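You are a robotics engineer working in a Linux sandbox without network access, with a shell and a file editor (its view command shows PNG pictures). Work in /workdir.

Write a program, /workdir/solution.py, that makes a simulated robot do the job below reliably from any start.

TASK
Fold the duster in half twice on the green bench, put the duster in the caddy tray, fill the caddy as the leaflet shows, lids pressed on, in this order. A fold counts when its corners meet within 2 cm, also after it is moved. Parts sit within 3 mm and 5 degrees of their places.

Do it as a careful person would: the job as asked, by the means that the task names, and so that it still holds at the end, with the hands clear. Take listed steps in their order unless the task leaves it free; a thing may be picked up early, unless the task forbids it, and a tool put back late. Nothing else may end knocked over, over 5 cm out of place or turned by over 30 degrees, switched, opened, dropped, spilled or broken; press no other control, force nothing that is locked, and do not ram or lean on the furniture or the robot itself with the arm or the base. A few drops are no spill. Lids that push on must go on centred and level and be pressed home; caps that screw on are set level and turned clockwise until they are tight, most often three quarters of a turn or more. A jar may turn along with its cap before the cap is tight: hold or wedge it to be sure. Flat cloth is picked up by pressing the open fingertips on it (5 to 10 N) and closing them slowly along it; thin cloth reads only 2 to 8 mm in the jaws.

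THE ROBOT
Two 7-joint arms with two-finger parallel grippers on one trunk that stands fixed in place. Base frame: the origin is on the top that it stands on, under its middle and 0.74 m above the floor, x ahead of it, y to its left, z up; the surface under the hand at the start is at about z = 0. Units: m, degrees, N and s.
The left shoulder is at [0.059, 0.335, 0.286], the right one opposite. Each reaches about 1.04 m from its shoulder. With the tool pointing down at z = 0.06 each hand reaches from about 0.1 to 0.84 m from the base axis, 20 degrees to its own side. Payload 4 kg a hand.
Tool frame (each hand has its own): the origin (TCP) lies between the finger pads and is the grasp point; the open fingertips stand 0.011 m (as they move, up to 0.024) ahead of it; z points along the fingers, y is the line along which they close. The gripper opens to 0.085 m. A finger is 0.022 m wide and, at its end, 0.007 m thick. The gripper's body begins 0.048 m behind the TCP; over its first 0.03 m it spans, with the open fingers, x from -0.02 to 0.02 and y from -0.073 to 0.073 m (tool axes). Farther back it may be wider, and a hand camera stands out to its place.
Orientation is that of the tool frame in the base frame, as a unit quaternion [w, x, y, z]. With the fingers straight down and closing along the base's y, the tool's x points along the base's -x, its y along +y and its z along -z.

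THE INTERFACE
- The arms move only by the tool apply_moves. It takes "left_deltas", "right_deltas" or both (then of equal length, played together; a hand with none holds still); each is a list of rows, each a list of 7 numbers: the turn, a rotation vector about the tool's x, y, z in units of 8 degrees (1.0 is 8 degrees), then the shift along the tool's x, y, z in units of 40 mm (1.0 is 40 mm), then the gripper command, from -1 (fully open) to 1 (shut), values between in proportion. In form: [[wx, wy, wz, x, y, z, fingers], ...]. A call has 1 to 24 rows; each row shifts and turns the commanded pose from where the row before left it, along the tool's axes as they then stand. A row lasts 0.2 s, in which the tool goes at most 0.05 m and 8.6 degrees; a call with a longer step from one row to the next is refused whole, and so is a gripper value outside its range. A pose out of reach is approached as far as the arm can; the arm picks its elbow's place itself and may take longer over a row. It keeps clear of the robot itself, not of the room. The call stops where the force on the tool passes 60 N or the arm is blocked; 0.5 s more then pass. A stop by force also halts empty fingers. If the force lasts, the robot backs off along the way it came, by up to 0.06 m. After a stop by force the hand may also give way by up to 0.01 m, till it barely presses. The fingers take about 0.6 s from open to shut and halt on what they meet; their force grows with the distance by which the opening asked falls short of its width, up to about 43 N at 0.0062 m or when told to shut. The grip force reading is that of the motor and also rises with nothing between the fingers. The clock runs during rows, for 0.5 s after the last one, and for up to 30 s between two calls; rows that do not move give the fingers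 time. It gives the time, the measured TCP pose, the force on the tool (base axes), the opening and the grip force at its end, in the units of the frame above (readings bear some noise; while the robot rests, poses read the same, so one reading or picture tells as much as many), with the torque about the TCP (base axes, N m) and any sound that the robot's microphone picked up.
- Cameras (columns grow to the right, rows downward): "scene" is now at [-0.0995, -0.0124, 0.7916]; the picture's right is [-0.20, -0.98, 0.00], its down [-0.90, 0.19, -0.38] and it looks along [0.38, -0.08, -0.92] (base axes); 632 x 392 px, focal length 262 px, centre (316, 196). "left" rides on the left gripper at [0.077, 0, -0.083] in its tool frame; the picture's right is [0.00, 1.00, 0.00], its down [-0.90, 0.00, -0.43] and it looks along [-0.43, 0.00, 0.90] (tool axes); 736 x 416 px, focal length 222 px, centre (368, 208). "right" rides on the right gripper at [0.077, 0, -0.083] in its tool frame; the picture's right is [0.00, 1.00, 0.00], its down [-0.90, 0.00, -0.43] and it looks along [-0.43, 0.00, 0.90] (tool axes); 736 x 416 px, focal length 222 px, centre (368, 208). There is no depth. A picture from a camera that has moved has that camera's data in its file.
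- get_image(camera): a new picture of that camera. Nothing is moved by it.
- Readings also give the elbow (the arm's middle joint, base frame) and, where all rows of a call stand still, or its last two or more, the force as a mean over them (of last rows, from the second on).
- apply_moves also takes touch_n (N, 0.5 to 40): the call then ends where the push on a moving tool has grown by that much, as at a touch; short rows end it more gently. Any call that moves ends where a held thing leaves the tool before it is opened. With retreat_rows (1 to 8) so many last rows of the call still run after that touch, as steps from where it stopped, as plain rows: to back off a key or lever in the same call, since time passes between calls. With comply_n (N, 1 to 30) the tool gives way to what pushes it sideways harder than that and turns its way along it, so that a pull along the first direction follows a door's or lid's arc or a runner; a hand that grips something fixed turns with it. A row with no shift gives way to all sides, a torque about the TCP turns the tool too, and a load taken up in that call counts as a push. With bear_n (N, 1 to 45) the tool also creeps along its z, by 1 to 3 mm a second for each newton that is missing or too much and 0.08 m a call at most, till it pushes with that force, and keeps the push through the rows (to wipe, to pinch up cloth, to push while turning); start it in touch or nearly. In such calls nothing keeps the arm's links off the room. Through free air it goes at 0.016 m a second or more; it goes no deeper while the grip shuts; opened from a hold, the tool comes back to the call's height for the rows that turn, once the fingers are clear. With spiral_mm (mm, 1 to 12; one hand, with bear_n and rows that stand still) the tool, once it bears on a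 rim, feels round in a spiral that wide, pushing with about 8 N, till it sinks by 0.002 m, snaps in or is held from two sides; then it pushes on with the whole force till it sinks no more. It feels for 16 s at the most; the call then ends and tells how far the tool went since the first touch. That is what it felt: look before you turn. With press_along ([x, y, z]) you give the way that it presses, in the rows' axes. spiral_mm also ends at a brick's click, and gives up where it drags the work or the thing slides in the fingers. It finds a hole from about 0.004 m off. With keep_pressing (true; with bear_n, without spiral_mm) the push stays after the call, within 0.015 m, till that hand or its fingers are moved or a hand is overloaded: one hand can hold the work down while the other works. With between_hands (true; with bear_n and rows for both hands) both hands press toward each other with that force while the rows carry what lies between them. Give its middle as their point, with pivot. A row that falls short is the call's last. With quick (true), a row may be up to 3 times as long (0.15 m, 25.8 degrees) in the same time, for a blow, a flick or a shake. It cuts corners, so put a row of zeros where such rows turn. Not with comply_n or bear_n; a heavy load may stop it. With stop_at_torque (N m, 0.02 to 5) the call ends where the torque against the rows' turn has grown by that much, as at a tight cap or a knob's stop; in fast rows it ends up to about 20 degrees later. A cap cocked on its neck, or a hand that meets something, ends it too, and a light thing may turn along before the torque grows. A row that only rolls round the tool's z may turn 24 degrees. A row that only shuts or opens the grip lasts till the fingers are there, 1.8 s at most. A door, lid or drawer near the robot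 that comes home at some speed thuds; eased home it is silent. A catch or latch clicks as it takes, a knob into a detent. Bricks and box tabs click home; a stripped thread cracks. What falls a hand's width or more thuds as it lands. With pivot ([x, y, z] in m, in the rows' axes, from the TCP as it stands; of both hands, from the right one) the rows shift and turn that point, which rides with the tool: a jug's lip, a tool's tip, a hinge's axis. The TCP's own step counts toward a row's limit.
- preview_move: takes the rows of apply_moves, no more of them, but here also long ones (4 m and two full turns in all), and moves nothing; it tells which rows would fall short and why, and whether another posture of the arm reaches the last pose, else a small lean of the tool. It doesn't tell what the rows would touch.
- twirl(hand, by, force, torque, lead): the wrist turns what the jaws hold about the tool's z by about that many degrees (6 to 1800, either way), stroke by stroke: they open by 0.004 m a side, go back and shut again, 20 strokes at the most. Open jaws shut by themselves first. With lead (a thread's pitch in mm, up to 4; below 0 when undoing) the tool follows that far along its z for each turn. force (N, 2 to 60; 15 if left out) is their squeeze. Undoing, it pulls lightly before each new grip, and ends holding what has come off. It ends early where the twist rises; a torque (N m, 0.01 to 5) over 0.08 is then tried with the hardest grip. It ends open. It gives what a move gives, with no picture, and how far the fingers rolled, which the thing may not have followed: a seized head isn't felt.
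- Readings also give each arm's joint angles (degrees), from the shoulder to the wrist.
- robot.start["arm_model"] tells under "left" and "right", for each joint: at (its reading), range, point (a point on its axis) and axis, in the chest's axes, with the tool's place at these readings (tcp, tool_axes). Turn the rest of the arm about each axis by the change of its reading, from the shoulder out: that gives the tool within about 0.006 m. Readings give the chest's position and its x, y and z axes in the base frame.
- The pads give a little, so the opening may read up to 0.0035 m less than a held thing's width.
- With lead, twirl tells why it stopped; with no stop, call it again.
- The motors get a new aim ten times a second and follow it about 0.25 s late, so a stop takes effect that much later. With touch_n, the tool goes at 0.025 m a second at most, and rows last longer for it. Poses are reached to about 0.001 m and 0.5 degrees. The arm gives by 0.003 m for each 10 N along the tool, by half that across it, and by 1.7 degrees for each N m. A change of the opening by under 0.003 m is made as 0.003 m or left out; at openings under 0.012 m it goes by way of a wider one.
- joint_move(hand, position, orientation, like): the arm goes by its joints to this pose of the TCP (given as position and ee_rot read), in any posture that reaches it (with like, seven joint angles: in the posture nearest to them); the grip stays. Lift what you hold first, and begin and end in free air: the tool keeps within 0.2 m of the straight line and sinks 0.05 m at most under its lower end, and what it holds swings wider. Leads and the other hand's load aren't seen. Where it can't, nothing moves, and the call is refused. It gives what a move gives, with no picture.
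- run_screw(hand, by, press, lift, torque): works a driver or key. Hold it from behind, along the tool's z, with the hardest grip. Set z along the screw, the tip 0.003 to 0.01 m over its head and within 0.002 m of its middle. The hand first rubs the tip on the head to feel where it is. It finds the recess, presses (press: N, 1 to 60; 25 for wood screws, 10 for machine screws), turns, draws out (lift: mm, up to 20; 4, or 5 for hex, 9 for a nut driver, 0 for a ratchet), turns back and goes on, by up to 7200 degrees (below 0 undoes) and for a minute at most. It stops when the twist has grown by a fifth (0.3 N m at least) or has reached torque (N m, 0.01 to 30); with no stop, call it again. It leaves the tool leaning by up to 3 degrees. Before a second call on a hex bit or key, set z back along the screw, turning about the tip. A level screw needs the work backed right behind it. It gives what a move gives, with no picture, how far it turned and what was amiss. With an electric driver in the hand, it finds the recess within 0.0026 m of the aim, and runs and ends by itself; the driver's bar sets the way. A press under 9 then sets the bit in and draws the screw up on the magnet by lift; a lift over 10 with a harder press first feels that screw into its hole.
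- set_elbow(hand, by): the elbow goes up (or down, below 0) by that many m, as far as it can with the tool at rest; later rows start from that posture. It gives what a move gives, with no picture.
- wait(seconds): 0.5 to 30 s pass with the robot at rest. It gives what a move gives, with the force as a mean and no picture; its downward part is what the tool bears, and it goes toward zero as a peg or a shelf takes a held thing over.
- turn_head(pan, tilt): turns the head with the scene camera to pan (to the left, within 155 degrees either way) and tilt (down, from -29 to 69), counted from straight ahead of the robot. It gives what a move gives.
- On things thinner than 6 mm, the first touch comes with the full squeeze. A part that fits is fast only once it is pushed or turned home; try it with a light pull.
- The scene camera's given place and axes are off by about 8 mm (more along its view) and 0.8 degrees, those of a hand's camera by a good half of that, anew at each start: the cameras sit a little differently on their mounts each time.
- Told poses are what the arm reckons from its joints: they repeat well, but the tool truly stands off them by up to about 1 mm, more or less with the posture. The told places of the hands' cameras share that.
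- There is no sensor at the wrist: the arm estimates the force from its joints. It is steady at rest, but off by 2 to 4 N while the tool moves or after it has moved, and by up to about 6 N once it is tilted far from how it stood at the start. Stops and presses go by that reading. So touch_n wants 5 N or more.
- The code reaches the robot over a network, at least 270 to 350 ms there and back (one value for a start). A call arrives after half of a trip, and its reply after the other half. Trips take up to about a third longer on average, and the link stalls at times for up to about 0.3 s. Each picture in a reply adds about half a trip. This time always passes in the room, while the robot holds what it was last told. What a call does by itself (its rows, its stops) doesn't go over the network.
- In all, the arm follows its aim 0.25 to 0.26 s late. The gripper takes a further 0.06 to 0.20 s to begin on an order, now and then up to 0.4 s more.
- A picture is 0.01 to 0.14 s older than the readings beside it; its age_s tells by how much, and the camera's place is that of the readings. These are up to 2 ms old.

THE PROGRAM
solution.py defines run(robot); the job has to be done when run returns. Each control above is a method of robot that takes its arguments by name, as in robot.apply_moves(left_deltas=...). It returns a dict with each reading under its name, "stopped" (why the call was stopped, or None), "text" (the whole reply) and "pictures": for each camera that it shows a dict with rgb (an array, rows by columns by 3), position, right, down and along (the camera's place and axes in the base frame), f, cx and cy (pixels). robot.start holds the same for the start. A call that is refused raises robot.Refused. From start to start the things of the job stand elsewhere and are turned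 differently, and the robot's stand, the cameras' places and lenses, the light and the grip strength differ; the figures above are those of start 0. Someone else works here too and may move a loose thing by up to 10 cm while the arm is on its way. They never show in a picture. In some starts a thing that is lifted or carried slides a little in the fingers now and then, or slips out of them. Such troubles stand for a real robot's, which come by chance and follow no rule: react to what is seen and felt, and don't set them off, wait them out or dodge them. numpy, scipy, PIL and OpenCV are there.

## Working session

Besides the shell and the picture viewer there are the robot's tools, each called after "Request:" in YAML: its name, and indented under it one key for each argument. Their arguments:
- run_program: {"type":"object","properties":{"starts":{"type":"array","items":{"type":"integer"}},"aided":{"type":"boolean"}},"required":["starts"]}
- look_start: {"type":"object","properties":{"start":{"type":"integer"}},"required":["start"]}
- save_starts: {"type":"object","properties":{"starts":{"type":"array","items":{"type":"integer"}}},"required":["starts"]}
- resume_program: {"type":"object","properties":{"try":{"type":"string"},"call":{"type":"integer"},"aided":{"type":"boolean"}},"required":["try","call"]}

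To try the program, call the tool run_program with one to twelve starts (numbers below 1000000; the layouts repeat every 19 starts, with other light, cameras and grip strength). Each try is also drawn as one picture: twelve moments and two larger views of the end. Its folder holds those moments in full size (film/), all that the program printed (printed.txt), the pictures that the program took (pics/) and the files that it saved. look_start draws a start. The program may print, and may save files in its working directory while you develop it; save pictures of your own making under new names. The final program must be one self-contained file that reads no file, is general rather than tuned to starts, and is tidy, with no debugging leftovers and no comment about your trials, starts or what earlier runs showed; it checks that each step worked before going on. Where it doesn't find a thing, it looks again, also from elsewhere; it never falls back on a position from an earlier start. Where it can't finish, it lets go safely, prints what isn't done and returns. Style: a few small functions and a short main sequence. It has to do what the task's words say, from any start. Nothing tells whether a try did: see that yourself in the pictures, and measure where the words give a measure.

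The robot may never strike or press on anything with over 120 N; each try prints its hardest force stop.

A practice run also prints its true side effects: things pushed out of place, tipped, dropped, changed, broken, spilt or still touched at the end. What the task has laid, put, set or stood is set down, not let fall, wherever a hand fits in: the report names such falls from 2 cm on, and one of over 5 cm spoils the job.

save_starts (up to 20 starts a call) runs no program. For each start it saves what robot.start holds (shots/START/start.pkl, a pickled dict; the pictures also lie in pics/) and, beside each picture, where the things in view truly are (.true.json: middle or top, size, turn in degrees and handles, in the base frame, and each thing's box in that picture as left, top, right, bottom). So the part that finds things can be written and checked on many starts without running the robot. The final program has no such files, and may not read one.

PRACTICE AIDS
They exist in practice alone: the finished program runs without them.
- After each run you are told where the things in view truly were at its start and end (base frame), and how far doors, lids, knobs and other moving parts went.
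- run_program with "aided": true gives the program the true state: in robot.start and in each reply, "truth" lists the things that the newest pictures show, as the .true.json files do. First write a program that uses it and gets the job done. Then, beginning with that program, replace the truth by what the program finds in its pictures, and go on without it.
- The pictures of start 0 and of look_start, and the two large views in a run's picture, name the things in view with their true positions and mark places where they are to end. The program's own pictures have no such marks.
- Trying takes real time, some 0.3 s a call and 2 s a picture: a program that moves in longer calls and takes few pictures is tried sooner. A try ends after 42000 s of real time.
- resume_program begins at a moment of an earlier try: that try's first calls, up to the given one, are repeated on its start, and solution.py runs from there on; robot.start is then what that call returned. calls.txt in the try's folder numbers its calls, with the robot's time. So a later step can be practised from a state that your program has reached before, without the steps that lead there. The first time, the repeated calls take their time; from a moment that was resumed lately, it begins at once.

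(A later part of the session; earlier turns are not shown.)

```bash
cd /workdir && cat src/45_shape.py src/55_parts.py; cat dev/t_held.py; ls -la dev/dumps
```

```text
# ---------------------------------------------------------------- shapes, and fitting them to pictures

class Solid:
    """A profile (radius, height in mm, colour up to the next ring) swept round a rectangular core."""

    def __init__(self, profile, core=(0, 0), at=(0, 0, 0)):
        self.radii, self.heights = np.array([ring[:2] for ring in profile]).T / 1000
        self.colours = np.array([COLOURS.index(ring[2]) for ring in profile[:-1]])
        self.borders = np.diff([COLOURS.index(ring[2].split()[0]) for ring in profile[:-1]]) != 0
        self.core, self.at = np.array(core) / 1000, np.array(at) / 1000
        base, outward = [], []
        for quarter, signs in enumerate(((1, 1), (-1, 1), (-1, -1), (1, -1))):
            corner, arc = np.r_[self.core * signs, 0], np.arange(5, 90, 10) if self.radii.max() > 0.001 else (1, 89)
            side = np.r_[self.core * (-signs[1], signs[0]), 0] - corner
            shares = np.linspace(0.03, 0.97, int(np.ceil(np.sqrt(norm(side)) * 45)))
            base += [corner] * len(arc) + [corner + share * side for share in shares]
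            outward += [heading(90 * quarter + a) for a in [*arc, *[90] * len(shares)]]
        self.outward, self.round = np.array(outward), np.cross(Z, outward)
        self.rings = (self.at + np.array(base) * (self.radii > 0)[:, None, None]
                      + self.radii[:, None, None] * self.outward + self.heights[:, None, None] * Z)
        self.slopes = np.diff(self.rings, axis=0)
        self.normals = unit(np.cross(self.round, self.slopes))

    def distance(self, points):
        p = points - self.at
        q = np.abs(p[..., :2]) - self.core
        side = norm(np.maximum(q, 0)) + np.minimum(q.max(axis=-1), 0) - np.interp(p[..., 2], self.heights[1:-1], self.radii[1:-1])
        end = np.maximum(self.heights[0] - p[..., 2], p[..., 2] - self.heights[-1])
        return np.hypot(np.maximum(side, 0), np.maximum(end, 0)) + np.minimum(np.maximum(side, end), 0)

    def edges(self, eye):
        """Outline and colour borders seen from the eye: points, directions, the way inward and the colour there."""
        facing = ((eye - self.rings[:-1]) * self.normals).sum(axis=-1)
        below, above = facing[:-1] > 0, facing[1:] > 0
        ring, k = np.nonzero((below != above) | below & above & self.borders[:, None])
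        band = ring + above[ring, k]
        found = [(self.rings[ring + 1, k], self.round[k],
                  unit(self.slopes[band, k]) * np.where(above[ring, k], 1, -1)[:, None], self.colours[band])]
        after = np.roll(facing, -1, axis=1)
        for band, k in zip(*np.nonzero(facing * after < 0)):
            slope, share = self.slopes[band, k], facing[band, k] / (facing[band, k] - after[band, k])
            count = int(norm(slope) / 0.0025)
            start = self.rings[band, k] * (1 - share) + self.rings[band, (k + 1) % facing.shape[1]] * share
            found.append((start + ((np.arange(count) + 0.5) / max(count, 1))[:, None] * slope, np.tile(unit(slope), (count, 1)),
                          np.tile(-self.normals[band, k], (count, 1)), np.full(count, self.colours[band])))
        return [np.concatenate(column) for column in zip(*found)]

    def skin(self, count, rng):
        """Points spread evenly over the surface, with their normals and colours."""
        band, k = np.indices(self.slopes.shape[:2]).reshape(2, -1).repeat(16, axis=1)
        share = rng.random((len(band), 1))
        points = self.rings[band, k] + share * self.slopes[band, k]
        after = np.roll(self.rings, -1, axis=1)[band, k] + share * np.roll(self.slopes, -1, axis=1)[band, k]
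        area = np.cumsum(norm(np.cross(after - points, self.slopes[band, k])))
        chosen = np.searchsorted(area, (np.arange(count) + 0.5) / count * area[-1])
        return points[chosen], self.normals[band, k][chosen], self.colours[band[chosen]]


class Shape:
    """One or several solids that move as one."""

    def __init__(self, *solids, count=160):
        self.solids, rng = solids, np.random.default_rng(0)
        points, normals, colours = (np.concatenate(c) for c in zip(*(solid.skin(count, rng) for solid in solids)))
        bare = ~self.holds(points + 0.002 * normals)
        self.points, self.normals, self.colours = points[bare], normals[bare], colours[bare]
        self.hull = np.concatenate([solid.rings[:, ::2].reshape(-1, 3) for solid in solids])

    def holds(self, points):
        return np.any([solid.distance(points) < -0.0004 for solid in self.solids], axis=0)

    def edges(self, eye):
        points, *rest = (np.concatenate(column) for column in zip(*(solid.edges(eye) for solid in self.solids)))
        hidden = self.holds(points + np.geomspace(0.0015, 0.06, 12)[:, None, None] * unit(eye - points)).any(axis=0)
        return [column[~hidden] for column in (points, *rest)]


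def likeness(shape, frames, pictures):
    """From -1 to 1 for each pose: how well the colours of the shape agree with the pictures."""
    points, agreed, seen = apply(frames, shape.points), 0, 0
    worth = np.where(shape.colours == COLOURS.index(METAL), 1, 2)    # metal looks like the board, so it proves nothing
    for picture in pictures:
        cells = picture.cells(picture.project(points))
        eyes = np.einsum("nji,nj->ni", frames[:, :3, :3], picture.camera[:3, 3] - frames[:, :3, 3])
        weights = np.maximum(unit(eyes) @ shape.normals.T, 0) * picture.free[cells]
        agreed += (weights * (worth * picture.chances[(shape.colours, *cells)] - 1)).sum(axis=1)
        seen += weights.sum(axis=1)
    return agreed / (seen + 0.05 * len(shape.points))


def edge_matches(shape, frame, picture, reach):
    """Search across each edge of the shape: its points, the normals and pixels found, and how clear each is."""
    points, along, inward, colours = shape.edges(apply(inv(frame), picture.camera[:3, 3]))
    pixels, ahead, inside = (picture.project(apply(frame, points + 0.001 * v)) for v in (0, along, inward))
    tangents = unit(ahead - pixels)
    normals = tangents[:, ::-1] * [1, -1]
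    normals *= np.where(((inside - pixels) * normals).sum(axis=1) > 0, -1, 1)[:, None]
    offsets = np.arange(-reach - 1.5, reach + 1.6, 0.5)
    spots = pixels[:, None] + offsets[:, None] * normals[:, None]
    shades = np.mean([sample(picture.rgb, spots + side * tangents[:, None]) for side in (-1, 0, 1)], axis=0)
    steps = norm(shades[:, 3:] - shades[:, :-3])
    own = picture.chances[(colours[:, None], *picture.cells(spots))]
    clear = steps[:, 1:-1] / (norm(shades[:, 4:-1] + shades[:, 1:-4]) / 2 + 0.3)
    peaks = (steps[:, 1:-1] >= steps[:, :-2]) & (steps[:, 1:-1] > steps[:, 2:])
    middle = offsets[2:-3] + 0.25
    merit = peaks * np.sqrt(clear) * (0.6 + 0.5 * (own[:, :-5] - own[:, 5:])) * np.exp(-0.5 * (middle / reach) ** 2)
    rows, best = np.arange(len(points)), merit.argmax(axis=1)
    before, top, after = (steps[rows, best + k] for k in range(3))
    found = middle[best] + 0.25 * ((after - before) / np.maximum(2 * top - before - after, 1e-6)).clip(-1, 1)
    weights = (clear[rows, best] / 0.12).clip(0, 1) ** 2 * (merit[rows, best] > 0)
    usable = picture.free[picture.cells(spots[:, [0, len(offsets) // 2, -1]])].all(axis=1)
    return [column[usable] for column in (points, normals, pixels + found[:, None] * normals, weights)]


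def nudge(values):
    return pose(values[:3], Rotation.from_rotvec(values[3:6]).as_matrix())


def fit_edges(sightings, arrange, spreads, reaches):
    """Least squares over values with these spreads, for pairs of shape and picture; arrange(values) gives the poses.

    Gives the values and, per pair, how many edge points are borne out and how many were looked for."""
    values, spreads = np.zeros(len(spreads)), np.array(spreads)

    def misses(trial, matches):
        return np.concatenate([((picture.project(apply(frame, points)) - found) * normals).sum(axis=1)
                               for (_, picture), frame, (points, normals, found, _) in zip(sightings, arrange(trial), matches)])

    for reach in reaches:
        matches = [edge_matches(shape, frame, picture, reach) for (shape, picture), frame in zip(sightings, arrange(values))]
        clarity, miss = np.concatenate([m[3] for m in matches]), misses(values, matches)
        effect = np.transpose([misses(values + 1e-3 * step, matches) - miss for step in np.diag(spreads)]) / 1e-3
        step = np.zeros(len(values))
        for _ in range(4):
            weights = clarity / (1 + ((miss + effect @ step) / (0.25 * reach)) ** 2) / (0.5 * reach) ** 2
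            step = -np.linalg.solve(effect.T * weights @ effect + np.eye(len(step)), effect.T * weights @ miss + values / spreads)
        values = values + step * spreads
    borne = np.split(clarity * np.exp(-0.5 * ((miss + effect @ step) / 0.6) ** 2), np.cumsum([len(m[0]) for m in matches])[:-1])
    return values, np.array([(b.sum(), len(b)) for b in borne])


# ---------------------------------------------------------------- the parts, and finding them

ALL_ROUND = range(0, 360, 15)


@dataclass(eq=False)
class Part:
    """A part with its frame in the middle of its foot, z up when it stands as in the leaflet."""
    name: str
    shape: Shape
    colour: str                 # the colour that gives it away
    home: np.ndarray            # its place on the caddy
    holds: list                 # where the fingers may take it: height, width and turns about its axis
    lying: float = 90           # its tilt when it lies on its side
    frame: np.ndarray = None    # where it was last seen

    @property
    def height(self):
        return self.shape.solids[0].heights[-1]

    @property
    def size(self):
        return np.ptp(self.shape.hull, axis=0).max()

    @property
    def round(self):
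        return not self.shape.solids[0].core.any()

    def middle(self, frame):
        return apply(frame, Z * self.height / 2)

    def seated(self, caddy):
        """Whether it was last seen in its place."""
        return (self.frame is not None and angle_between(self.frame[:3, 2], Z) < 7
                and norm(self.middle(self.frame) - self.middle(caddy @ self.home)) < 0.0045)


def tin(colour, y):
    profile = [(0, 0, METAL), (25, 0, METAL), (25, 27, METAL), (23.4, 27, colour), (0, 27)]
    return Part(colour + " tin", Shape(Solid(profile)), colour, pose((0.003, y, 0.018)), [(0.021, 0.05, ALL_ROUND)])


def lid(colour, y):
    profile = [(0, 0, colour), (27.5, 0, colour), (27.5, 7.9, colour), (27.2, 8.5, colour), (21.1, 9.4, GOLD), (19.4, 9.5, colour), (0, 9.8)]
    return Part(colour + " lid", Shape(Solid(profile)), colour, pose((0.003, y, 0.037)),
                [(0.006, 0.055, ALL_ROUND), (0.0075, 0.055, ALL_ROUND)])


def bottle(name, colour, y):
    profile = [(0, 0, colour), (15, 0, colour), (15, 18, colour + " or cream"), (15, 43, colour), (15, 56, colour),
               (8.5, 65, "black"), (9, 65.5, "black"), (9, 82, "black"), (0, 82)]
    return Part(name + " bottle", Shape(Solid(profile)), colour, pose((0.070, y, 0.018)), [(0.044, 0.03, ALL_ROUND)])


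def leaflet_parts():
    """The parts in the order of the leaflet's steps, with the places that it shows."""
    knob = [(0, 0, "black"), (15, 0, "black"), (15, 9.5, "red"), (15, 14, "red"), (8, 19, "red"), (8, 27, "red"),
            (11.4, 37, "red"), (10.5, 42, "red"), (7, 46, "red"), (0, 46)]
    brush = [(0, 0, "black"), (3.5, 0, "black"), (3, 17, "brown"), (5, 17.1, "brown"), (5, 29.3, "brown"),
             (4, 30.5, "brown"), (0, 30.5)]
    return [tin("black", -0.142), tin("brown", -0.064), lid("black", -0.142), lid("brown", -0.064),
            bottle("oil", "amber", -0.055), bottle("cleaner", "blue", -0.103), bottle("cream", "cream", -0.151),
            Part("brush", Shape(Solid(brush, core=(34.2, 8.5))), "brown", pose((-0.066, -0.078, 0.018), turn(Z, 90)),
                 [(0.023, 0.028, (0, 180)), (0.023, 0.08, (90, 270))], 87),
            Part("knob", Shape(Solid(knob)), "red", pose((-0.066, -0.152, 0.018)),
                 [(0.036, 0.0228, ALL_ROUND), (0.009, 0.03, ALL_ROUND)], 97)]


def ground(rig, points):
    """Height of what a loose thing would rest on below these points."""
    heights = np.zeros(points.shape[:-1])
    for solids, frame in (([BOARD], rig.room.board), (BODY, rig.room.caddy)):
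        local = apply(inv(frame), points)
        for solid in solids:
            over = (np.abs(local[..., :2] - solid.at[:2]) < solid.core).all(axis=-1)
            heights[over] = min(solid.heights[-1], 0.028)
    return heights


def rested(rig, part, middles, turns):
    """Poses with these turns that touch the ground below these middles."""
    frames = np.tile(np.eye(4), (len(middles), 1, 1))
    frames[:, :3, :3] = turns.as_matrix()
    frames[:, :3, 3] = middles - frames[:, :3, 2] * part.height / 2
    points = apply(frames, part.shape.hull[::3])
    frames[:, 2, 3] += (ground(rig, points) - points[..., 2]).max(axis=1)
    return frames


def settled(rig, part, frame):
    """The pose in which the part truly rests, if this one is close to it; else None."""
    tilt = angle_between(frame[:3, 2], Z)
    rest = min((0, part.lying, 180), key=lambda rest: abs(rest - tilt))
    exact = about(part.middle(frame), pose((0, 0, 0), turn(np.cross(Z, frame[:3, 2]) + 1e-9, rest - tilt))) @ frame
    drop = apply(exact, part.shape.hull)[:, 2].min() - ground(rig, part.middle(frame)[None])[0]
    return shifted(exact, -drop * Z) if abs(rest - tilt) < 7 and abs(drop) < 0.005 else None


def guesses(rig, part, pictures, spot):
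    """The two ways to rest near a spot that suit the pictures' colours best."""
    rng, count, best = np.random.default_rng(0), 400, []
    for tilts in ((0, 0, 20), (90, 90, 90, 75, 105, 180)):
        angles = np.c_[rng.uniform(0, 360, count), rng.choice(tilts, count), rng.choice([0, 180] if tilts[0] else range(0, 360, 30), count)]
        frames = rested(rig, part, spot + rng.normal(0, 0.011, (count, 3)), Rotation.from_euler("ZXZ", angles, degrees=True))
        for shift, twist in ((0.005, 0.2), (0.003, 0.13), (0.002, 0.08), (0.001, 0.04), (0, 0)):
            top = frames[np.argsort(-likeness(part.shape, frames, pictures))[:10 if shift > 0.002 else 3]]
            frames = top.repeat(90 // len(top), axis=0)
            frames = np.r_[top, rested(rig, part, frames[:, :3, 3] + frames[:, :3, 2] * part.height / 2 + rng.normal(0, shift, (90, 3)),
                                       Rotation.from_rotvec(rng.normal(0, twist, (90, 3))) * Rotation.from_matrix(frames[:, :3, :3]))]
        best.append(top[0])
    return best


def refine(part, frame, pictures, spreads=(0.005,) * 3 + (0.2,) * 3, reaches=(5, 4, 3, 3, 2, 2)):
    """Fit a pose to the edges in the pictures. Also gives how well edges and colours then agree, 1 at best."""
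    def moved(values):
        return about(part.middle(frame), nudge(values)) @ frame

    values, borne = fit_edges([(part.shape, p) for p in pictures], lambda v: [moved(v)] * len(pictures), spreads, reaches)
    colours = (likeness(part.shape, moved(values)[None], pictures)[0] + 1) / 2
    odds = 0.7 if moved(values)[2, 2] < -0.5 else 1    # a bare underside has few edges to get wrong
    return moved(values), odds * colours * borne[:, 0].sum() / (borne[:, 1].sum() + 10)


def spots_of(rig, colour, pictures):
    """Places over the bench that look this colour from all sides."""
    grid = np.stack(np.meshgrid(np.arange(0.06, 0.76, 0.007), np.arange(-0.57, 0.62, 0.007) + rig.room.board[1, 3], (0.015, 0.025, 0.04)), -1)
    grid = grid.reshape(-1, 3)
    grid = grid[rig.room.distance(grid) > 0.002]
    cells = [p.cells(p.project(grid)) for p in pictures]
    seen = np.array([p.free[c] for p, c in zip(pictures, cells)])
    votes = (seen * [cv2.blur(p.chance(colour), (5, 5))[c] for p, c in zip(pictures, cells)]).sum(axis=0) / (seen.sum(axis=0) + 0.7)
    spots = []
    while len(spots) < 9 and votes.max() > 0.22:
        near = (norm((grid - grid[votes.argmax()])[:, :2]) < 0.025) & (votes > 0.7 * votes.max())
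        spots.append(grid[near].mean(axis=0))
        votes[norm((grid - spots[-1])[:, :2]) < 0.035] = 0
    return spots


def find_parts(rig, parts, pictures):
    """Set the frames of the parts that the pictures show, and forget those of the rest. The first may be at home."""
    spots = {colour: spots_of(rig, colour, pictures) for colour in {part.colour for part in parts}}
    found = [(parts[0], *refine(parts[0], rig.room.caddy @ parts[0].home, pictures, (0.002,) * 3 + (0.05,) * 3))]
    home = found[0][1]
    for part in parts:
        part.frame = None
        frames = np.array([frame for spot in spots[part.colour] for frame in guesses(rig, part, pictures, spot)]).reshape(-1, 4, 4)
        found += [(part, *refine(part, frame, pictures)) for frame in frames[likeness(part.shape, frames, pictures) > -0.25]]
    for part, frame, quality in sorted(found, key=lambda f: -f[2]):
        taken = [other.middle(other.frame) for other in rig.parts if other.frame is not None and frame is not home]
        if part.frame is None and quality > 0.25 and all(norm(part.middle(frame) - middle) > 0.027 for middle in taken):
            part.frame = frame
    return found


import sys,re,glob,numpy as np; sys.path.insert(0,'/workdir/dev')
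from rec import calls
from scipy.spatial.transform import Rotation as R
from collections import defaultdict
D=defaultdict(list)
for d in sorted(sum([glob.glob(f'/workdir/runs/{r}_start*') for r in sys.argv[1:]],[])):
    L=open(d+'/log.txt').read()
    if 'inhand' not in L: continue
    c=calls(d)
    for seg in re.split(r'\n\[ *\d+\] (?=[a-z ]+ call \d+ t )',L)[1:]:
        name=seg.split(' call')[0].split()[-1]; home='home True' in seg.split('\n')[0]
        m=re.search(r'held (\d+) q 0 d (\[.*?\]) ang (\S+) true-est (\[.*?\]) tilt (\d+)',seg)
        if not m: continue
        n=int(m[1])
        while 'right_ee_rot' not in c[n][2]: n-=1
        w,x,y,z=c[n][2]['right_ee_rot']; M=R.from_quat([x,y,z,w]).as_matrix(); e=np.array(eval(m[2])); t=e+eval(m[4])
        tz=re.search(r'touched \w+ (\[.*?\])',seg); sp=re.search(r'SPIRAL (\[.*?\])',seg); lk=re.findall(r'look \d+ q (\S+) d (\[.*?\]) ang (\S+) true-est (\[.*?\]) tilt (\d+)',seg)
        D[name].append((e@M,t@M,home,tz and eval(tz[1])[2]))
        if np.linalg.norm(t)>3 or sp or (int(m[5])>3 and home) or np.linalg.norm(e)>3.5: print(d[-12:],name,'home' if home else '','p',round(np.degrees(np.arccos(-M[2,2]))),'est',(e@M).round(1),m[3],'true',(t@M).round(1),m[5],'touch',tz and eval(tz[1])[2],'spiral',sp and sp[1],lk[1:2])
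for k,v in D.items():
    E=np.array([x[0] for x in v]); T=np.array([x[1] for x in v]); ok=np.linalg.norm(T,axis=1)<3; z=np.array([x[3] for x in v if x[2] and x[3] is not None])
    print(k,len(v),'true',T[ok].mean(0).round(1),T[ok].std(0).round(1),'est-true',(E-T).mean(0).round(1),(E-T).std(0).round(1),'touch z',np.percentile(z,[0,25,50,75,90,100]).round(1))
total 977860
drwxr-xr-x 2 agent agent      4096 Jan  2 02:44 .
drwxr-xr-x 4 agent agent      4096 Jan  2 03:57 ..
-rw-r--r-- 1 agent agent  70755930 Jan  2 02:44 029_start45.pkl
-rw-r--r-- 1 agent agent 113637565 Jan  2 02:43 029_start54.pkl
-rw-r--r-- 1 agent agent 113637542 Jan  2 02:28 036_start266.pkl
-rw-r--r-- 1 agent agent  79332397 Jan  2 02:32 036_start269.pkl
-rw-r--r-- 1 agent agent  81476586 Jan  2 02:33 036_start272.pkl
-rw-r--r-- 1 agent agent 135077523 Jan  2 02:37 036_start275.pkl
-rw-r--r-- 1 agent agent  40738239 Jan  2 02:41 036_start278.pkl
-rw-r--r-- 1 agent agent  90052526 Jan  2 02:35 036_start279.pkl
-rw-r--r-- 1 agent agent  90052518 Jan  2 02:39 036_start280.pkl
-rw-r--r-- 1 agent agent  90052979 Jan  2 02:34 036_start281.pkl
-rw-r--r-- 1 agent agent  96484723 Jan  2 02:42 036_start282.pkl
```

```bash
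cd /workdir && cat src/40_see.py src/50_caddy.py dev/devlib.py
```

```text
# ---------------------------------------------------------------- pictures

# Shades as seen against the grey board: log brightness, log red/green, log green/blue, then the spread of each.
SHADES = [("green", (-0.60, -0.16, 0.14), (0.35, 0.05, 0.045)),
          ("grey", (0.05, 0.00, 0.00), (0.28, 0.02, 0.02)),
          ("cream", (-0.08, 0.035, 0.08), (0.30, 0.02, 0.03)),
          ("wood", (-0.18, 0.21, 0.39), (0.28, 0.04, 0.07)), ("shadow", (-0.85, 0.26, 0.45), (0.30, 0.04, 0.07)),
          ("amber", (-0.62, 0.31, 0.90), (0.28, 0.04, 0.20)), ("amber", (-0.55, 0.27, 0.60), (0.28, 0.04, 0.10)),
          ("yellow", (-0.15, 0.20, 1.00), (0.35, 0.05, 0.25)),
          ("blue", (-0.66, -0.38, -0.30), (0.30, 0.13, 0.08)),
          ("red", (-0.80, 0.82, 0.12), (0.30, 0.16, 0.08)),
          ("brown", (-0.90, 0.34, 0.25), (0.32, 0.07, 0.07)), ("brown", (-0.45, 0.24, 0.10), (0.22, 0.06, 0.05)),
          ("brown", (-0.02, 0.11, 0.02), (0.20, 0.035, 0.025)),
          ("black", (-1.25, 0.03, 0.02), (0.35, 0.035, 0.045)), ("black", (-1.90, 0.13, 0.13), (0.45, 0.06, 0.07)),
          ("black", (-0.55, 0.015, -0.025), (0.25, 0.02, 0.02))]
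METAL, WOOD, GOLD = "grey or cream", "wood or shadow", "yellow or amber or wood or shadow or cream"
COLOURS = [*dict.fromkeys(name for name, _, _ in SHADES), METAL, WOOD, GOLD, "amber or cream", "blue or cream", "cream or cream"]


@dataclass
class Picture:
    """One camera picture, white-balanced, with the camera's place."""
    rgb: np.ndarray
    camera: np.ndarray
    focal: float
    centre: np.ndarray
    free: np.ndarray    # pixels that the robot's own hands do not cover

    def project(self, points):
        local = (np.asarray(points) - self.camera[:3, 3]) @ self.camera[:3, :3]
        return local[..., :2] / np.maximum(local[..., 2:], 1e-3) * self.focal + self.centre

    def rays(self, pixels):
        flat = (np.asarray(pixels) - self.centre) / self.focal
        return unit(np.concatenate([flat, np.ones_like(flat[..., :1])], axis=-1) @ self.camera[:3, :3].T)

    def on_level(self, pixels, height):
        rays = self.rays(pixels)
        return self.camera[:3, 3] + rays * (height - self.camera[2, 3]) / np.minimum(rays[..., 2:], -1e-3)

    def cells(self, pixels):
        """Row and column indices; what falls outside lands on the border, which is never free."""
        return tuple((pixels[..., 1 - k] + 0.5).clip(0, self.free.shape[k] - 1).astype(int) for k in (0, 1))

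    @cached_property
    def chances(self):
        """How likely each pixel is to have each of the colours."""
        tones = np.log(cv2.GaussianBlur(self.rgb, (0, 0), 0.7) + 0.04) @ np.float32([[1 / 3, 1, 0], [1 / 3, -1, 1], [1 / 3, 0, -1]])
        likely = [(1 + np.square(tones - np.float32(mean)) @ np.float32(spread) ** -2 / 8) ** -6 for _, mean, spread in SHADES]
        total = sum(likely) + 1e-4
        return np.array([np.float16(sum(odds for odds, shade in zip(likely, SHADES) if shade[0] in colour) / total) for colour in COLOURS])

    def chance(self, colour):
        return np.float32(self.chances[COLOURS.index(colour)])


def sample(image, pixels):
    """Image values at pixel places of any shape; 0 outside the image."""
    pixels = np.asarray(pixels, np.float32)
    flat = pixels.reshape(-1, 2)
    padded = np.r_[flat, np.zeros((512 - len(flat) % 512, 2), np.float32)].reshape(-1, 512, 2)
    values = cv2.remap(image.astype(np.float32, copy=False), padded, None, cv2.INTER_LINEAR)
    return values.reshape(-1, *image.shape[2:])[:len(flat)].reshape(*pixels.shape[:-1], *image.shape[2:])


def blobs(mask, smallest=1):
    """Connected parts of a mask, largest first."""
    count, labels, stats, _ = cv2.connectedComponentsWithStats(mask.astype(np.uint8))
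    areas = stats[:, cv2.CC_STAT_AREA]
    return [labels == i for i in sorted(range(1, count), key=lambda i: -areas[i]) if areas[i] >= smallest]


def grown(mask, by):
    disc = cv2.getStructuringElement(cv2.MORPH_ELLIPSE, (2 * abs(by) + 1,) * 2)
    return (cv2.dilate if by > 0 else cv2.erode)(mask.astype(np.uint8), disc) > 0


def white_of(rgb):
    """What the grey board would look like, judged by the green bench."""
    smooth = cv2.blur(rgb, (5, 5)).reshape(-1, 3) + 1
    green = smooth[(smooth[:, 1] / np.sqrt(smooth[:, 0] * smooth[:, 2]) > 1.12) & (smooth[:, 1] > 0.97 * smooth[:, 0])]
    if len(green) < 3000:
        raise Trouble("the green bench is not in view")
    return np.float32(np.median(green / green[:, 1:2], axis=0) * np.percentile(green[:, 1], 65) / (0.53, 0.63, 0.545))


def hand_hulls(opening):
    """Corner points of the convex pieces of a gripper, in its tool frame."""
    half, tip = opening / 2, fingertip(opening)
    pad = [(x, y, z) for x in (-0.012, 0.012) for y, z in
           ((half - 0.001, tip + 0.001), (half + 0.009, tip + 0.001), (half - 0.001, tip - 0.04), (half + 0.016, tip - 0.04))]
    link = [(x, y, z) for x in (-0.02, 0.02) for y, z in
            ((half + 0.001, tip - 0.04), (half + 0.03, tip - 0.044), (half / 2 + 0.052, -0.07), (0.005, -0.07))]
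    palm = list(itertools.product((-0.02, 0.038), (-0.036, 0.036), (-0.085, -0.058)))
    return [np.array(piece) * [1, side, 1] for piece in (pad, link, palm) for side in (1, -1)]


def picture_of(rig, camera, shot):
    rgb = shot["rgb"].astype(np.float32)
    if camera not in rig.white:
        rig.white[camera] = white_of(rgb)
    axes = Rotation.from_matrix(np.transpose([shot["right"], shot["down"], shot["along"]])).as_matrix()
    before, after = rig.mount.get(camera, (np.eye(4), np.eye(4)))
    picture = Picture(rgb / rig.white[camera], before @ pose(shot["position"], axes) @ after, shot["f"],
                      np.array([shot["cx"], shot["cy"]]) - 0.5, np.pad(np.ones(np.subtract(rgb.shape[:2], 4), np.uint8), 2))
    for hand in HANDS:
        for piece in hand_hulls(rig.width(hand)):
            corners = apply(rig.tool(hand), piece)
            if hand == camera or ((corners - picture.camera[:3, 3]) @ axes[:, 2]).min() > 0.01:
                cv2.fillConvexPoly(picture.free, cv2.convexHull(picture.project(corners).clip(-9000, 9000).astype(np.int32)), 0)
    return picture


def look(rig, camera):
    return picture_of(rig, camera, rig.robot.get_image(camera=camera)["pictures"][camera])


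# ---------------------------------------------------------------- the caddy, and the cameras' true places

def block(xs, ys, zs, colour):
    profile = [(0, zs[0], colour), (0.01, zs[0], colour), (0.01, zs[1], colour), (0, zs[1])]
    return Solid(profile, (np.ptp(xs) / 2, np.ptp(ys) / 2), (np.mean(xs), np.mean(ys), 0))


def pocket(x, y, radius, core=(0, 0)):
    return Solid([(0, 27.9, "shadow"), (radius, 27.9, "shadow"), (radius, 28, "shadow"), (0, 28)], core, (x, y, 0))


BODY = block((-98, 98), (-22, 180), (12, 40), WOOD), block((-98, 98), (-180, -22), (12, 28), WOOD)
BOARD = block((-210, 110), (-283, 187), (0, 12), "grey")
POCKETS = [pocket(70, -55, 15.5), pocket(70, -103, 15.5), pocket(70, -151, 15.5), pocket(3, -64, 25.5),
           pocket(3, -142, 25.5), pocket(-66, -152, 15.5), pocket(-66, -78, 0.01, (14.5, 40.5))]
CADDY = Shape(*BODY, *POCKETS)
STATION = Shape(*BODY, BOARD, block((-270, 125), (-350, 250), (-1, 0), "green"), count=500)
CAMERA = (0.077, 0, -0.083)


def slide(values):
    return nudge(np.r_[values[:2], 0, 0, 0, values[2]])


def search_station(pictures, middle, reach, step):
    """Rough pose of the caddy on its board, within reach of a point."""
    steps = np.arange(-reach, reach + step, step)
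    frames = np.array([pose(np.add(middle, (x, y, 0))) for x in steps for y in steps])
    scores = likeness(STATION, frames, pictures)
    if scores.max() < 0.15:
        raise Trouble("the caddy is not in view")
    return frames[scores.argmax()]


def find_leaflet(room, pictures):
    """Narrow down where the leaflet stands: where its foot hides the green bench."""
    ys = np.arange(-0.4, 0.35, 0.005)
    points = apply(room.board, [[(0.17, y, z) for z in (0.02, 0.03, 0.04)] for y in ys])
    cells = [p.cells(p.project(points)) for p in pictures]
    green = sum(p.free[c] * (2 * p.chance("green")[c] - 1) for p, c in zip(pictures, cells)).mean(axis=1).clip(-1, 1)
    middle = min(ys[42:-42], key=lambda y: green[np.abs(ys - y) < 0.21].sum())
    if green[np.abs(ys - middle) < 0.21].mean() < -0.6:
        room.leaflet = middle - 0.225, middle + 0.225


def calibrate(rig, hand, pictures, tools, doubt):
    """Find how a hand's camera truly sits, from views of caddy and board taken with the hand turned different ways."""
    drift = pose(np.mean([apply(tool, CAMERA) - p.camera[:3, 3] for p, tool in zip(pictures, tools)], axis=0))
    shape, caddy = Shape(*BODY, *POCKETS, BOARD), rig.room.caddy
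    values, borne = fit_edges(
        [(shape, p) for p in pictures],
        lambda v: [p.camera @ inv(drift @ p.camera @ nudge(v[3:])) @ caddy @ slide(v) for p in pictures],
        [doubt, doubt, doubt, 0.005, 0.005, 0.01, 0.008, 0.008, 0.008], (16, 16, 12, 12, 9, 9, 6, 6, 4, 4, 3, 2, 2, 2))
    log('  calibrate', hand, (values * 1000).round(1), (borne[:, 0] / borne[:, 1]).round(2))
    if borne[:, 0].sum() < 0.6 * borne[:, 1].sum():
        raise Trouble(f"the caddy is not clearly seen by the {hand} hand")
    rig.mount[hand] = drift, nudge(values[3:])
    rig.room.board = rig.room.caddy = caddy @ slide(values)
    for picture in pictures:
        picture.camera = drift @ picture.camera @ nudge(values[3:])


def without(picture, parts):
    """The picture with what these parts cover left out."""
    rest = copy(picture)
    rest.free = picture.free.copy()
    for part in parts:
        if part.frame is not None:
            outline = picture.project(apply(part.frame, part.shape.hull * [1.06, 1.06, 1]))
            cv2.fillConvexPoly(rest.free, cv2.convexHull(outline.clip(-9000, 9000).astype(np.int32)), 0)
    return rest


def track_caddy(rig, pictures, doubt=0.002, reaches=(7, 5, 3, 2, 2)):
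    """Follow the caddy, which is loose. Tells whether it is still about where it was."""
    values, borne = fit_edges([(CADDY, without(p, rig.parts)) for p in pictures],
                              lambda v: [rig.room.caddy @ slide(v)] * len(pictures), (doubt, doubt, 5 * doubt), reaches)
    log('  caddy', (values * 1000).round(1), borne.sum(axis=0).round().tolist())
    if there := borne[:, 0].sum() > 0.35 * borne[:, 1].sum():
        rig.room.caddy = rig.room.caddy @ slide(values)
    return there


import pickle, time, sys
_T0=time.time()
_LOG=open('log.txt','w') if __name__!='__main__' else sys.stdout
def log(*a):
    print(f'[{time.time()-_T0:5.0f}]',*[np.round(x,4).tolist() if isinstance(x,(np.ndarray,np.floating,float)) else x for x in a],file=_LOG,flush=True)
class Spy:
    def __init__(s,robot):
        s._r=robot; s.start=robot.start; s.Refused=robot.Refused; s.n=0; s.truth=robot.start.get('truth'); s.f=open('calls.pkl','wb'); s.t=0
        pickle.dump(('start',{},{k:v for k,v in robot.start.items() if k!='pictures'}),s.f)
    def __getattr__(s,n):
        def f(**kw):
            s.n+=1
            r=getattr(s._r,n)(**kw)
            s.t=r.get('time_s',s.t)
            if 'truth' in r and r['pictures']: s.truth=r['truth']
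            d={k:v for k,v in r.items() if k!='pictures'}; d['cams']={c:{k:v for k,v in p.items() if k!='rgb'} for c,p in r['pictures'].items()}
            pickle.dump((n,kw,d),s.f); s.f.flush()
            if r.get('stopped') and 'as much' not in r['stopped']: log('  call',s.n,r['stopped'])
            for k,v in r.items():
                if 'sound' in k or 'heard' in k or 'out of reach' in k: log('  call',s.n,k,v)
            return r
        return f
def true_things(rig,name):
    T=rig.robot.truth; T=T['things'] if isinstance(T,dict) else T
    return [t for t in T if t['name']==name]
def true_duster(rig,cam='scene',tag=''):
    rig.robot.get_image(camera=cam); t=true_things(rig,'duster')
    if t:
        C=np.array(t[0]['own_corners']); log(tag,'call',rig.robot.n,'t',rig.robot.t,'duster',t[0]['own_corners'],t[0]['lies_open'],t[0]['top_z']); return C
def info(rig,h,tag=''):
    L=rig.state; log(tag,h,'call',rig.robot.n,'t',L['time_s'],'p',L[h+'_position'],'F',L[h+'_wrist_force'],'w',L[h+'_grip_width'],'g',L[h+'_gripper_force'],'J',L[h+'_joint angles'])
```

```bash
cd /workdir && python3 dev/t_held.py 036 029 2>&1 | cut -c1-230 | tail -60; ls runs | awk -F_ '{print $1}' | uniq -c | tail -22 | tr '\n' ' '
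```

```text
/029_start45 tin  p 15 est [-6.  -0.   4.8] 11.7 true [ 0.9  0.8 -1.1] 2 touch -3.5 spiral None [('0.57', '[2.5, 5.0, -1.9]', '1.8', '[0.4, 0.7, 2.4]', '0')]
/029_start54 tin home p 0 est [-0.   0.   7.2] 0.2 true [0.6 0.1 6.9] 0 touch -0.1 spiral None [('0.43', '[0.6, 0.5, -1.8]', '0.4', '[0.9, -0.7, 2.3]', '0')]
/029_start54 brush  p 15 est [-0.4 -0.2  0.4] 7.6 true [-1.6 -1.2  3.4] 2 touch 6.5 spiral None [('0.47', '[-1.2, -0.5, 1.6]', '4.1', '[0.5, -0.8, -0.9]', '0')]
036_start266 bottle home p 0 est [ 2.7 -0.4  0. ] 5.4 true [-0.2 -0.1 17.5] 2 touch 16.1 spiral [2.6, -2.3, 15.7] [('0.35', '[0.4, -1.1, 0.4]', '2.1', '[-0.5, 0.9, -0.4]', '0')]
036_start266 bottle home p 0 est [ 1.2 -0.4  0.4] 1.3 true [1.9 0.4 3. ] 0 touch 2.6 spiral None [('0.33', '[0.3, -1.5, -0.4]', '1.8', '[0.3, 2.5, 0.4]', '0')]
036_start266 knob  p 60 est [ 3.5 -0.1 -2.1] 1.0 true [-0.6 -1.1 -1.3] 4 touch 4.6 spiral None [('0.58', '[2.9, -0.9, 0.9]', '0.6', '[0.3, 2.3, -0.9]', '0')]
036_start269 bottle home p 0 est [0.5 0.  8.4] 0.8 true [-0.3  0.5  8.8] 0 touch 1.0 spiral None [('0.37', '[0.5, 0.8, 0.5]', '1.5', '[0.9, 0.4, -0.5]', '0')]
036_start269 brush home p 45 est [ 1.   0.  -2.8] 0.2 true [ 0.4 -0.1 -0.5] 0 touch 10.5 spiral [-0.9, -1.0, 4.9] [('0.21', '[-1.0, 0.5, 4.1]', '2.7', '[0.2, 3.1, 1.6]', '8')]
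036_start272 knob home p 0 est [ 2.3 -0.4 -3.3] 0.7 true [ 0.6 -0.7 -0.7] 1 touch 11.7 spiral [4.0, -1.6, -0.6] [('0.48', '[0.2, -3.5, 2.5]', '1.1', '[1.2, -0.8, -2.5]', '0')]
036_start278 bottle  p 60 est [ 4.3 -0.1 -0.3] 0.4 true [ 0.9 -0.4 -0.8] 0 touch 2.5 spiral None [('0.35', '[-0.9, 0.2, 1.5]', '0.2', '[1.7, 1.0, -1.5]', '0')]
036_start279 brush home p 15 est [ 1.7  0.  -2.7] 6.6 true [ 1.4  0.6 -0.3] 0 touch 8.0 spiral [-1.6, -0.5, 2.2] [('0.53', '[-1.4, -0.6, 1.9]', '2.1', '[-0.5, -0.5, -1.1]', '0')]
036_start281 lid home p 0 est [ 0.   0.  -7.7] 0.4 true [ 0.5 -0.5 -7.2] 0 touch 2.2 spiral None [('0.65', '[0.2, -0.4, 1.6]', '0.3', '[0.8, 0.5, 0.5]', '0')]
036_start281 knob  p 45 est [-1.7 -0.6  3.5] 1.6 true [ 0.3 -0.2 -0.6] 2 touch -1.0 spiral None [('0.49', '[1.1, 1.5, -0.1]', '2.1', '[2.0, 1.0, 0.1]', '0')]
036_start281 knob home p 0 est [ 2.  -0.2 -3.5] 0.5 true [ 1.3 -0.   0.6] 0 touch 13.3 spiral [-0.9, 0.8, 3.2] [('0.46', '[-0.5, -0.4, 2.4]', '3.1', '[-0.0, 0.6, -2.4]', '0')]
tin 39 true [ 0.3 -0.  -0.2] [0.6 0.5 0.4] est-true [-0.9  0.   0.9] [1.2 0.6 1. ] touch z [-1.7 -0.6 -0.4 -0.2 -0.1  0. ]
lid 35 true [ 0.6 -0.2  0.1] [0.9 0.5 0.4] est-true [-0.6  0.2 -0.2] [0.7 0.5 0.3] touch z [1.5 1.9 2.  2.3 2.6 2.8]
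bottle 63 true [ 0.  -0.1  0. ] [0.7 0.5 0.7] est-true [ 0.2  0.  -0.9] [1.  0.5 2.4] touch z [-0.8  0.2  0.6  1.8  2.8 16.1]
brush 30 true [ 0.3 -0.1 -0.1] [0.6 0.5 0.5] est-true [ 0.4  0.2 -1.4] [0.7 0.5 0.7] touch z [ 0.1  1.4  2.6  2.8  8.  10.5]
knob 25 true [ 0.2  0.1 -0. ] [0.9 0.7 0.6] est-true [ 0.8 -0.1 -1.5] [1.5 0.6 1.7] touch z [ 0.7  1.7  2.1  2.9 11.7 13.3]
      1 017       1 018       1 019      12 020      12 021      12 022      12 023      12 024      12 025       1 026      12 027      12 028      12 029      12 030       8 031       8 032      12 033      12 034      12 035      12 036      12 037      12 038 
```

```bash
cd /workdir && ls runs/036_start266 | head; cat dev/rec.py; python3 - <<'EOF'
import glob,pickle,numpy as np,sys
sys.path.insert(0,'dev')
from rec import calls
from collections import Counter
cnt=Counter()
for d in sorted(glob.glob('runs/0[23]*_start*')):
    try: c=calls(d)
    except Exception as e: continue
    last={}; first={}
    for n,(name,kw,r) in enumerate(c):
        T=r.get('truth')
        if not T or not (r.get('cams') or n==0): continue
        T=T['things'] if isinstance(T,dict) else T
        for t in T:
            if t['name'] in('care caddy','caddy leaflet'):
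                p=np.array(t['centre']); k=t['name']
                if k in last and np.linalg.norm(p-last[k])>0.004: print(d,k,n,((p-last[k])*1000).round())
                last[k]=p
    cnt[len(last)]+=1
print(cnt)
EOF
```

```text
calls.pkl
calls.txt
film
film.png
log.txt
pics
printed.txt
solution.py
# recorded pictures of a run, as Picture objects
import sys,glob,json,pickle,cv2,numpy as np; sys.path.insert(0,'/workdir/dev')
from off import load_src
from mont import mont
def calls(run):
    f=open(run+'/calls.pkl','rb'); out=[]
    try:
        while True: out.append(pickle.load(f))
    except (EOFError,pickle.UnpicklingError): return out
class Stub:
    def __init__(s,start): s.start=start
class Rec:
    def __init__(s,ns,run):
        s.ns=ns; s.run=run; s.calls=calls(run); st=s.calls[0][2]; st.setdefault('arm_model',pickle.load(open('/workdir/shots/0/start.pkl','rb'))['arm_model']); s.rig=ns['Rig'](Stub(st)); s.shots=[]; files=sorted(f for f in glob.glob(run+'/pics/*.png') if '/000_' not in f); files=files[len(files)-sum(c[0]=='get_image' for c in s.calls):]; k=0; state=st; s.truth={}
        for i,(n,kw,d) in enumerate(s.calls):
            if 'left_position' in d: state=d
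            t=d.get('truth') or []; t=t['things'] if isinstance(t,dict) else t
            for x in t:
                if 'centre' in x: s.truth.setdefault((x['name'],tuple(x['centre'])),x)
            if n=='get_image': s.shots.append(dict(cam=kw['camera'],file=files[k],state=state,meta=d['cams'][kw['camera']],truth=t,call=i)); k+=1
    def pic(s,i):
        x=s.shots[i]; s.rig.state=x['state']; return s.ns['picture_of'](s.rig,x['cam'],dict(x['meta'],rgb=cv2.imread(x['file'])[:,:,::-1]))
    def pics(s,cam): return [s.pic(i) for i,x in enumerate(s.shots) if x['cam']==cam]
    def true(s,name): return [t for t in s.truth.values() if t['name']==name]
def bgr(p,scale=1):
    im=np.clip(p.rgb[:,:,::-1]*170,0,255).astype(np.uint8)
    return cv2.resize(im,None,fx=scale,fy=scale,interpolation=cv2.INTER_CUBIC) if scale!=1 else im.copy()
def dots(im,px,col,scale=1,r=1):
    for u,v in (np.asarray(px).reshape(-1,2)+.5)*scale-.5:
        if -50<u<9000 and -50<v<9000: cv2.circle(im,(int(round(u*4)),int(round(v*4))),r*4,col,-1,cv2.LINE_AA if r>1 else 8,2)
def draw(ns,im,p,shape,frame,col=(255,0,255),scale=1,r=1):
    e=shape.edges(ns['apply'](np.linalg.inv(frame),p.camera[:3,3]))[0]; dots(im,p.project(ns['apply'](frame,e)),col,scale,r)
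PAL={'green':(60,120,60),'grey':(170,170,170),'wood':(70,130,190),'amber':(0,140,255),'yellow':(0,255,255),'blue':(255,80,0),'cream':(230,255,255),'red':(0,0,255),'brown':(30,50,110),'black':(0,0,0),'metal':(255,200,200),'gold':(0,200,200)}
def classes(ns,p): 
    im=(np.einsum('chw,ck->hwk',p.chances,np.array([PAL.get(c,(0,0,0)) for c in ns['COLOURS']],np.float32))+(1-p.chance(*[c for c in ns['COLOURS'] if c in PAL]))[...,None]*[255,0,255]).clip(0,255).astype(np.uint8); return im
def calibrated(ns,s,run=None,hands=('right',)):
    r=Rec(ns,run or f'runs/013_start{s}'); rig=r.rig; rig.room=ns['find_room']([r.pic(0)]); out={}
    for h in hands:
        I=[i for i,x in enumerate(r.shots) if x['cam']==h]
        if not run: I=I[:1]+I[2:] if h=='right' else I[1:4]
        P=[];T=[]
        for i in I: P.append(r.pic(i)); T.append(rig.tool(h))
        ns['calibrate'](rig,h,P,T,.02 if h=='right' else .002); out[h]=P
    return r,out
runs/021_start11 care caddy 133 [11.  1.  0.]
runs/032_start111 caddy leaflet 131 [4. 1. 0.]
runs/032_start92 caddy leaflet 159 [4. 0. 0.]
Counter({2: 209})
```

```bash
cd /workdir && cat > dev/t_slide.py <<'EOF'
import sys,glob,pickle; sys.path.insert(0,'/workdir/dev')
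from off import *
ns=load_src('/workdir/dev/notes.py'); globals().update({k:v for k,v in ns.items() if k[:2]!='__'})
P={p.name:p for p in leaflet_parts()}
first=True
for f in sorted(glob.glob('dev/dumps/*.pkl')):
    D=pickle.load(open(f,'rb'))
    for d in D:
        if d['kind']!='held': continue
        part=P[d['name']]; pic=Picture(np.float32(d['pic'][0]),*d['pic'][1:]); tool=d['tool']; fr=tool@inv(d['grip'])
        T=d['truth']; 
        if first: print(d.keys(),T if not isinstance(T,list) else len(T)); first=False
        if T is None: continue
        true=(np.array(T['centre'])-part.middle(fr))@tool[:3,:3]*1000
        out=[]
        for s in (-.016,-.008,0,.008,.016):
            g,q=refine(part,shifted(fr,s*tool[:3,2]),[pic],(.001,.001,.002,.01,.01,.01),(4,3,2,2))
            out.append((q,((part.middle(g)-part.middle(fr))@tool[:3,:3]*1000)))
        b=max(out,key=lambda o:o[0])
        if abs(b[1][2])>2.5 or abs(true[2])>3: print(f[10:-4],d['name'],'p',round(angle_between(tool[:3,2],-Z)),'true',true.round(1),'best',b[1].round(1),'q',[round(o[0],2) for o in out],[round(o[1][2]) for o in out])
EOF
time python3 dev/t_slide.py 2>&1 | cut -c1-220
```

```text
dict_keys(['kind', 'grip', 'home', 'name', 'n', 'tool', 'truth', 'caddy', 'pic']) {'name': 'polish tin', 'centre': [0.418, -0.25, 0.056], 'size': [0.05, 0.05, 0.027], 'yaw': -30.0, 'tilt': 0, 'foot_top_z': [0.043, 0.07]}
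029_start54 brown tin p 0 true [0.6 0.1 6.9] best [-0.2  0.   7.4] q [np.float64(0.04), np.float64(0.05), np.float64(0.08), np.float64(0.39), np.float64(0.13)] [-17, -8, 0, 7, 16]
029_start54 cream bottle p 0 true [ 0.3 -0.7  2.9] best [-0.5  0.2  3.1] q [np.float64(0.23), np.float64(0.16), np.float64(0.41), np.float64(0.41), np.float64(0.2)] [-14, -7, 3, 3, 16]
029_start54 brush p 15 true [-1.7 -1.2  3.4] best [-0.8  0.1  2.8] q [np.float64(0.22), np.float64(0.17), np.float64(0.39), np.float64(0.39), np.float64(0.15)] [-15, -7, 3, 4, 14]
036_start266 oil bottle p 45 true [-0.4 -0.  -1.4] best [-2.9 -1.4  8. ] q [np.float64(0.08), np.float64(0.19), np.float64(0.34), np.float64(0.4), np.float64(0.06)] [-16, -8, 1, 8, 16]
036_start266 oil bottle p 0 true [-0.3 -0.1 17.5] best [-0.6 -0.3 18. ] q [np.float64(0.09), np.float64(0.06), np.float64(0.14), np.float64(0.11), np.float64(0.37)] [-17, -8, 0, 8, 18]
036_start266 cleaner bottle p 0 true [1.9 0.4 3. ] best [ 0.7 -0.5  1.5] q [np.float64(0.24), np.float64(0.1), np.float64(0.42), np.float64(0.4), np.float64(0.16)] [-14, -7, 1, 4, 14]
036_start266 knob p 7 true [1.6 1.2 0.1] best [-1.4  0.1  5.4] q [np.float64(0.03), np.float64(0.1), np.float64(0.4), np.float64(0.43), np.float64(0.11)] [-16, -8, 1, 5, 14]
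036_start269 cleaner bottle p 0 true [-0.3  0.5  8.8] best [0.2 0.  8.9] q [np.float64(0.12), np.float64(0.27), np.float64(0.16), np.float64(0.38), np.float64(0.18)] [-15, -7, 2, 9, 16]
036_start279 cream bottle p 45 true [ 0.2 -0.5  0.1] best [-3.6  0.   8.1] q [np.float64(0.07), np.float64(0.25), np.float64(0.39), np.float64(0.44), np.float64(0.07)] [-16, -8, 1, 8, 16]
036_start280 knob p 0 true [-0.4  0.4 -0.4] best [ 1.4  0.3 -3.5] q [np.float64(0.11), np.float64(0.48), np.float64(0.45), np.float64(0.27), np.float64(0.17)] [-15, -3, -2, 8, 16]
036_start281 black lid p 0 true [ 0.5 -0.4 -7.2] best [ 0.3  0.  -8. ] q [np.float64(0.18), np.float64(0.68), np.float64(0.17), np.float64(0.15), np.float64(0.13)] [-15, -8, 0, 8, 16]
036_start281 knob p 45 true [ 0.2 -0.2 -0.5] best [-2.7 -1.   6.8] q [np.float64(0.11), np.float64(0.17), np.float64(0.3), np.float64(0.32), np.float64(0.1)] [-15, -6, 0, 7, 17]
real	0m52.228s
user	0m49.445s
sys	0m1.214s
```

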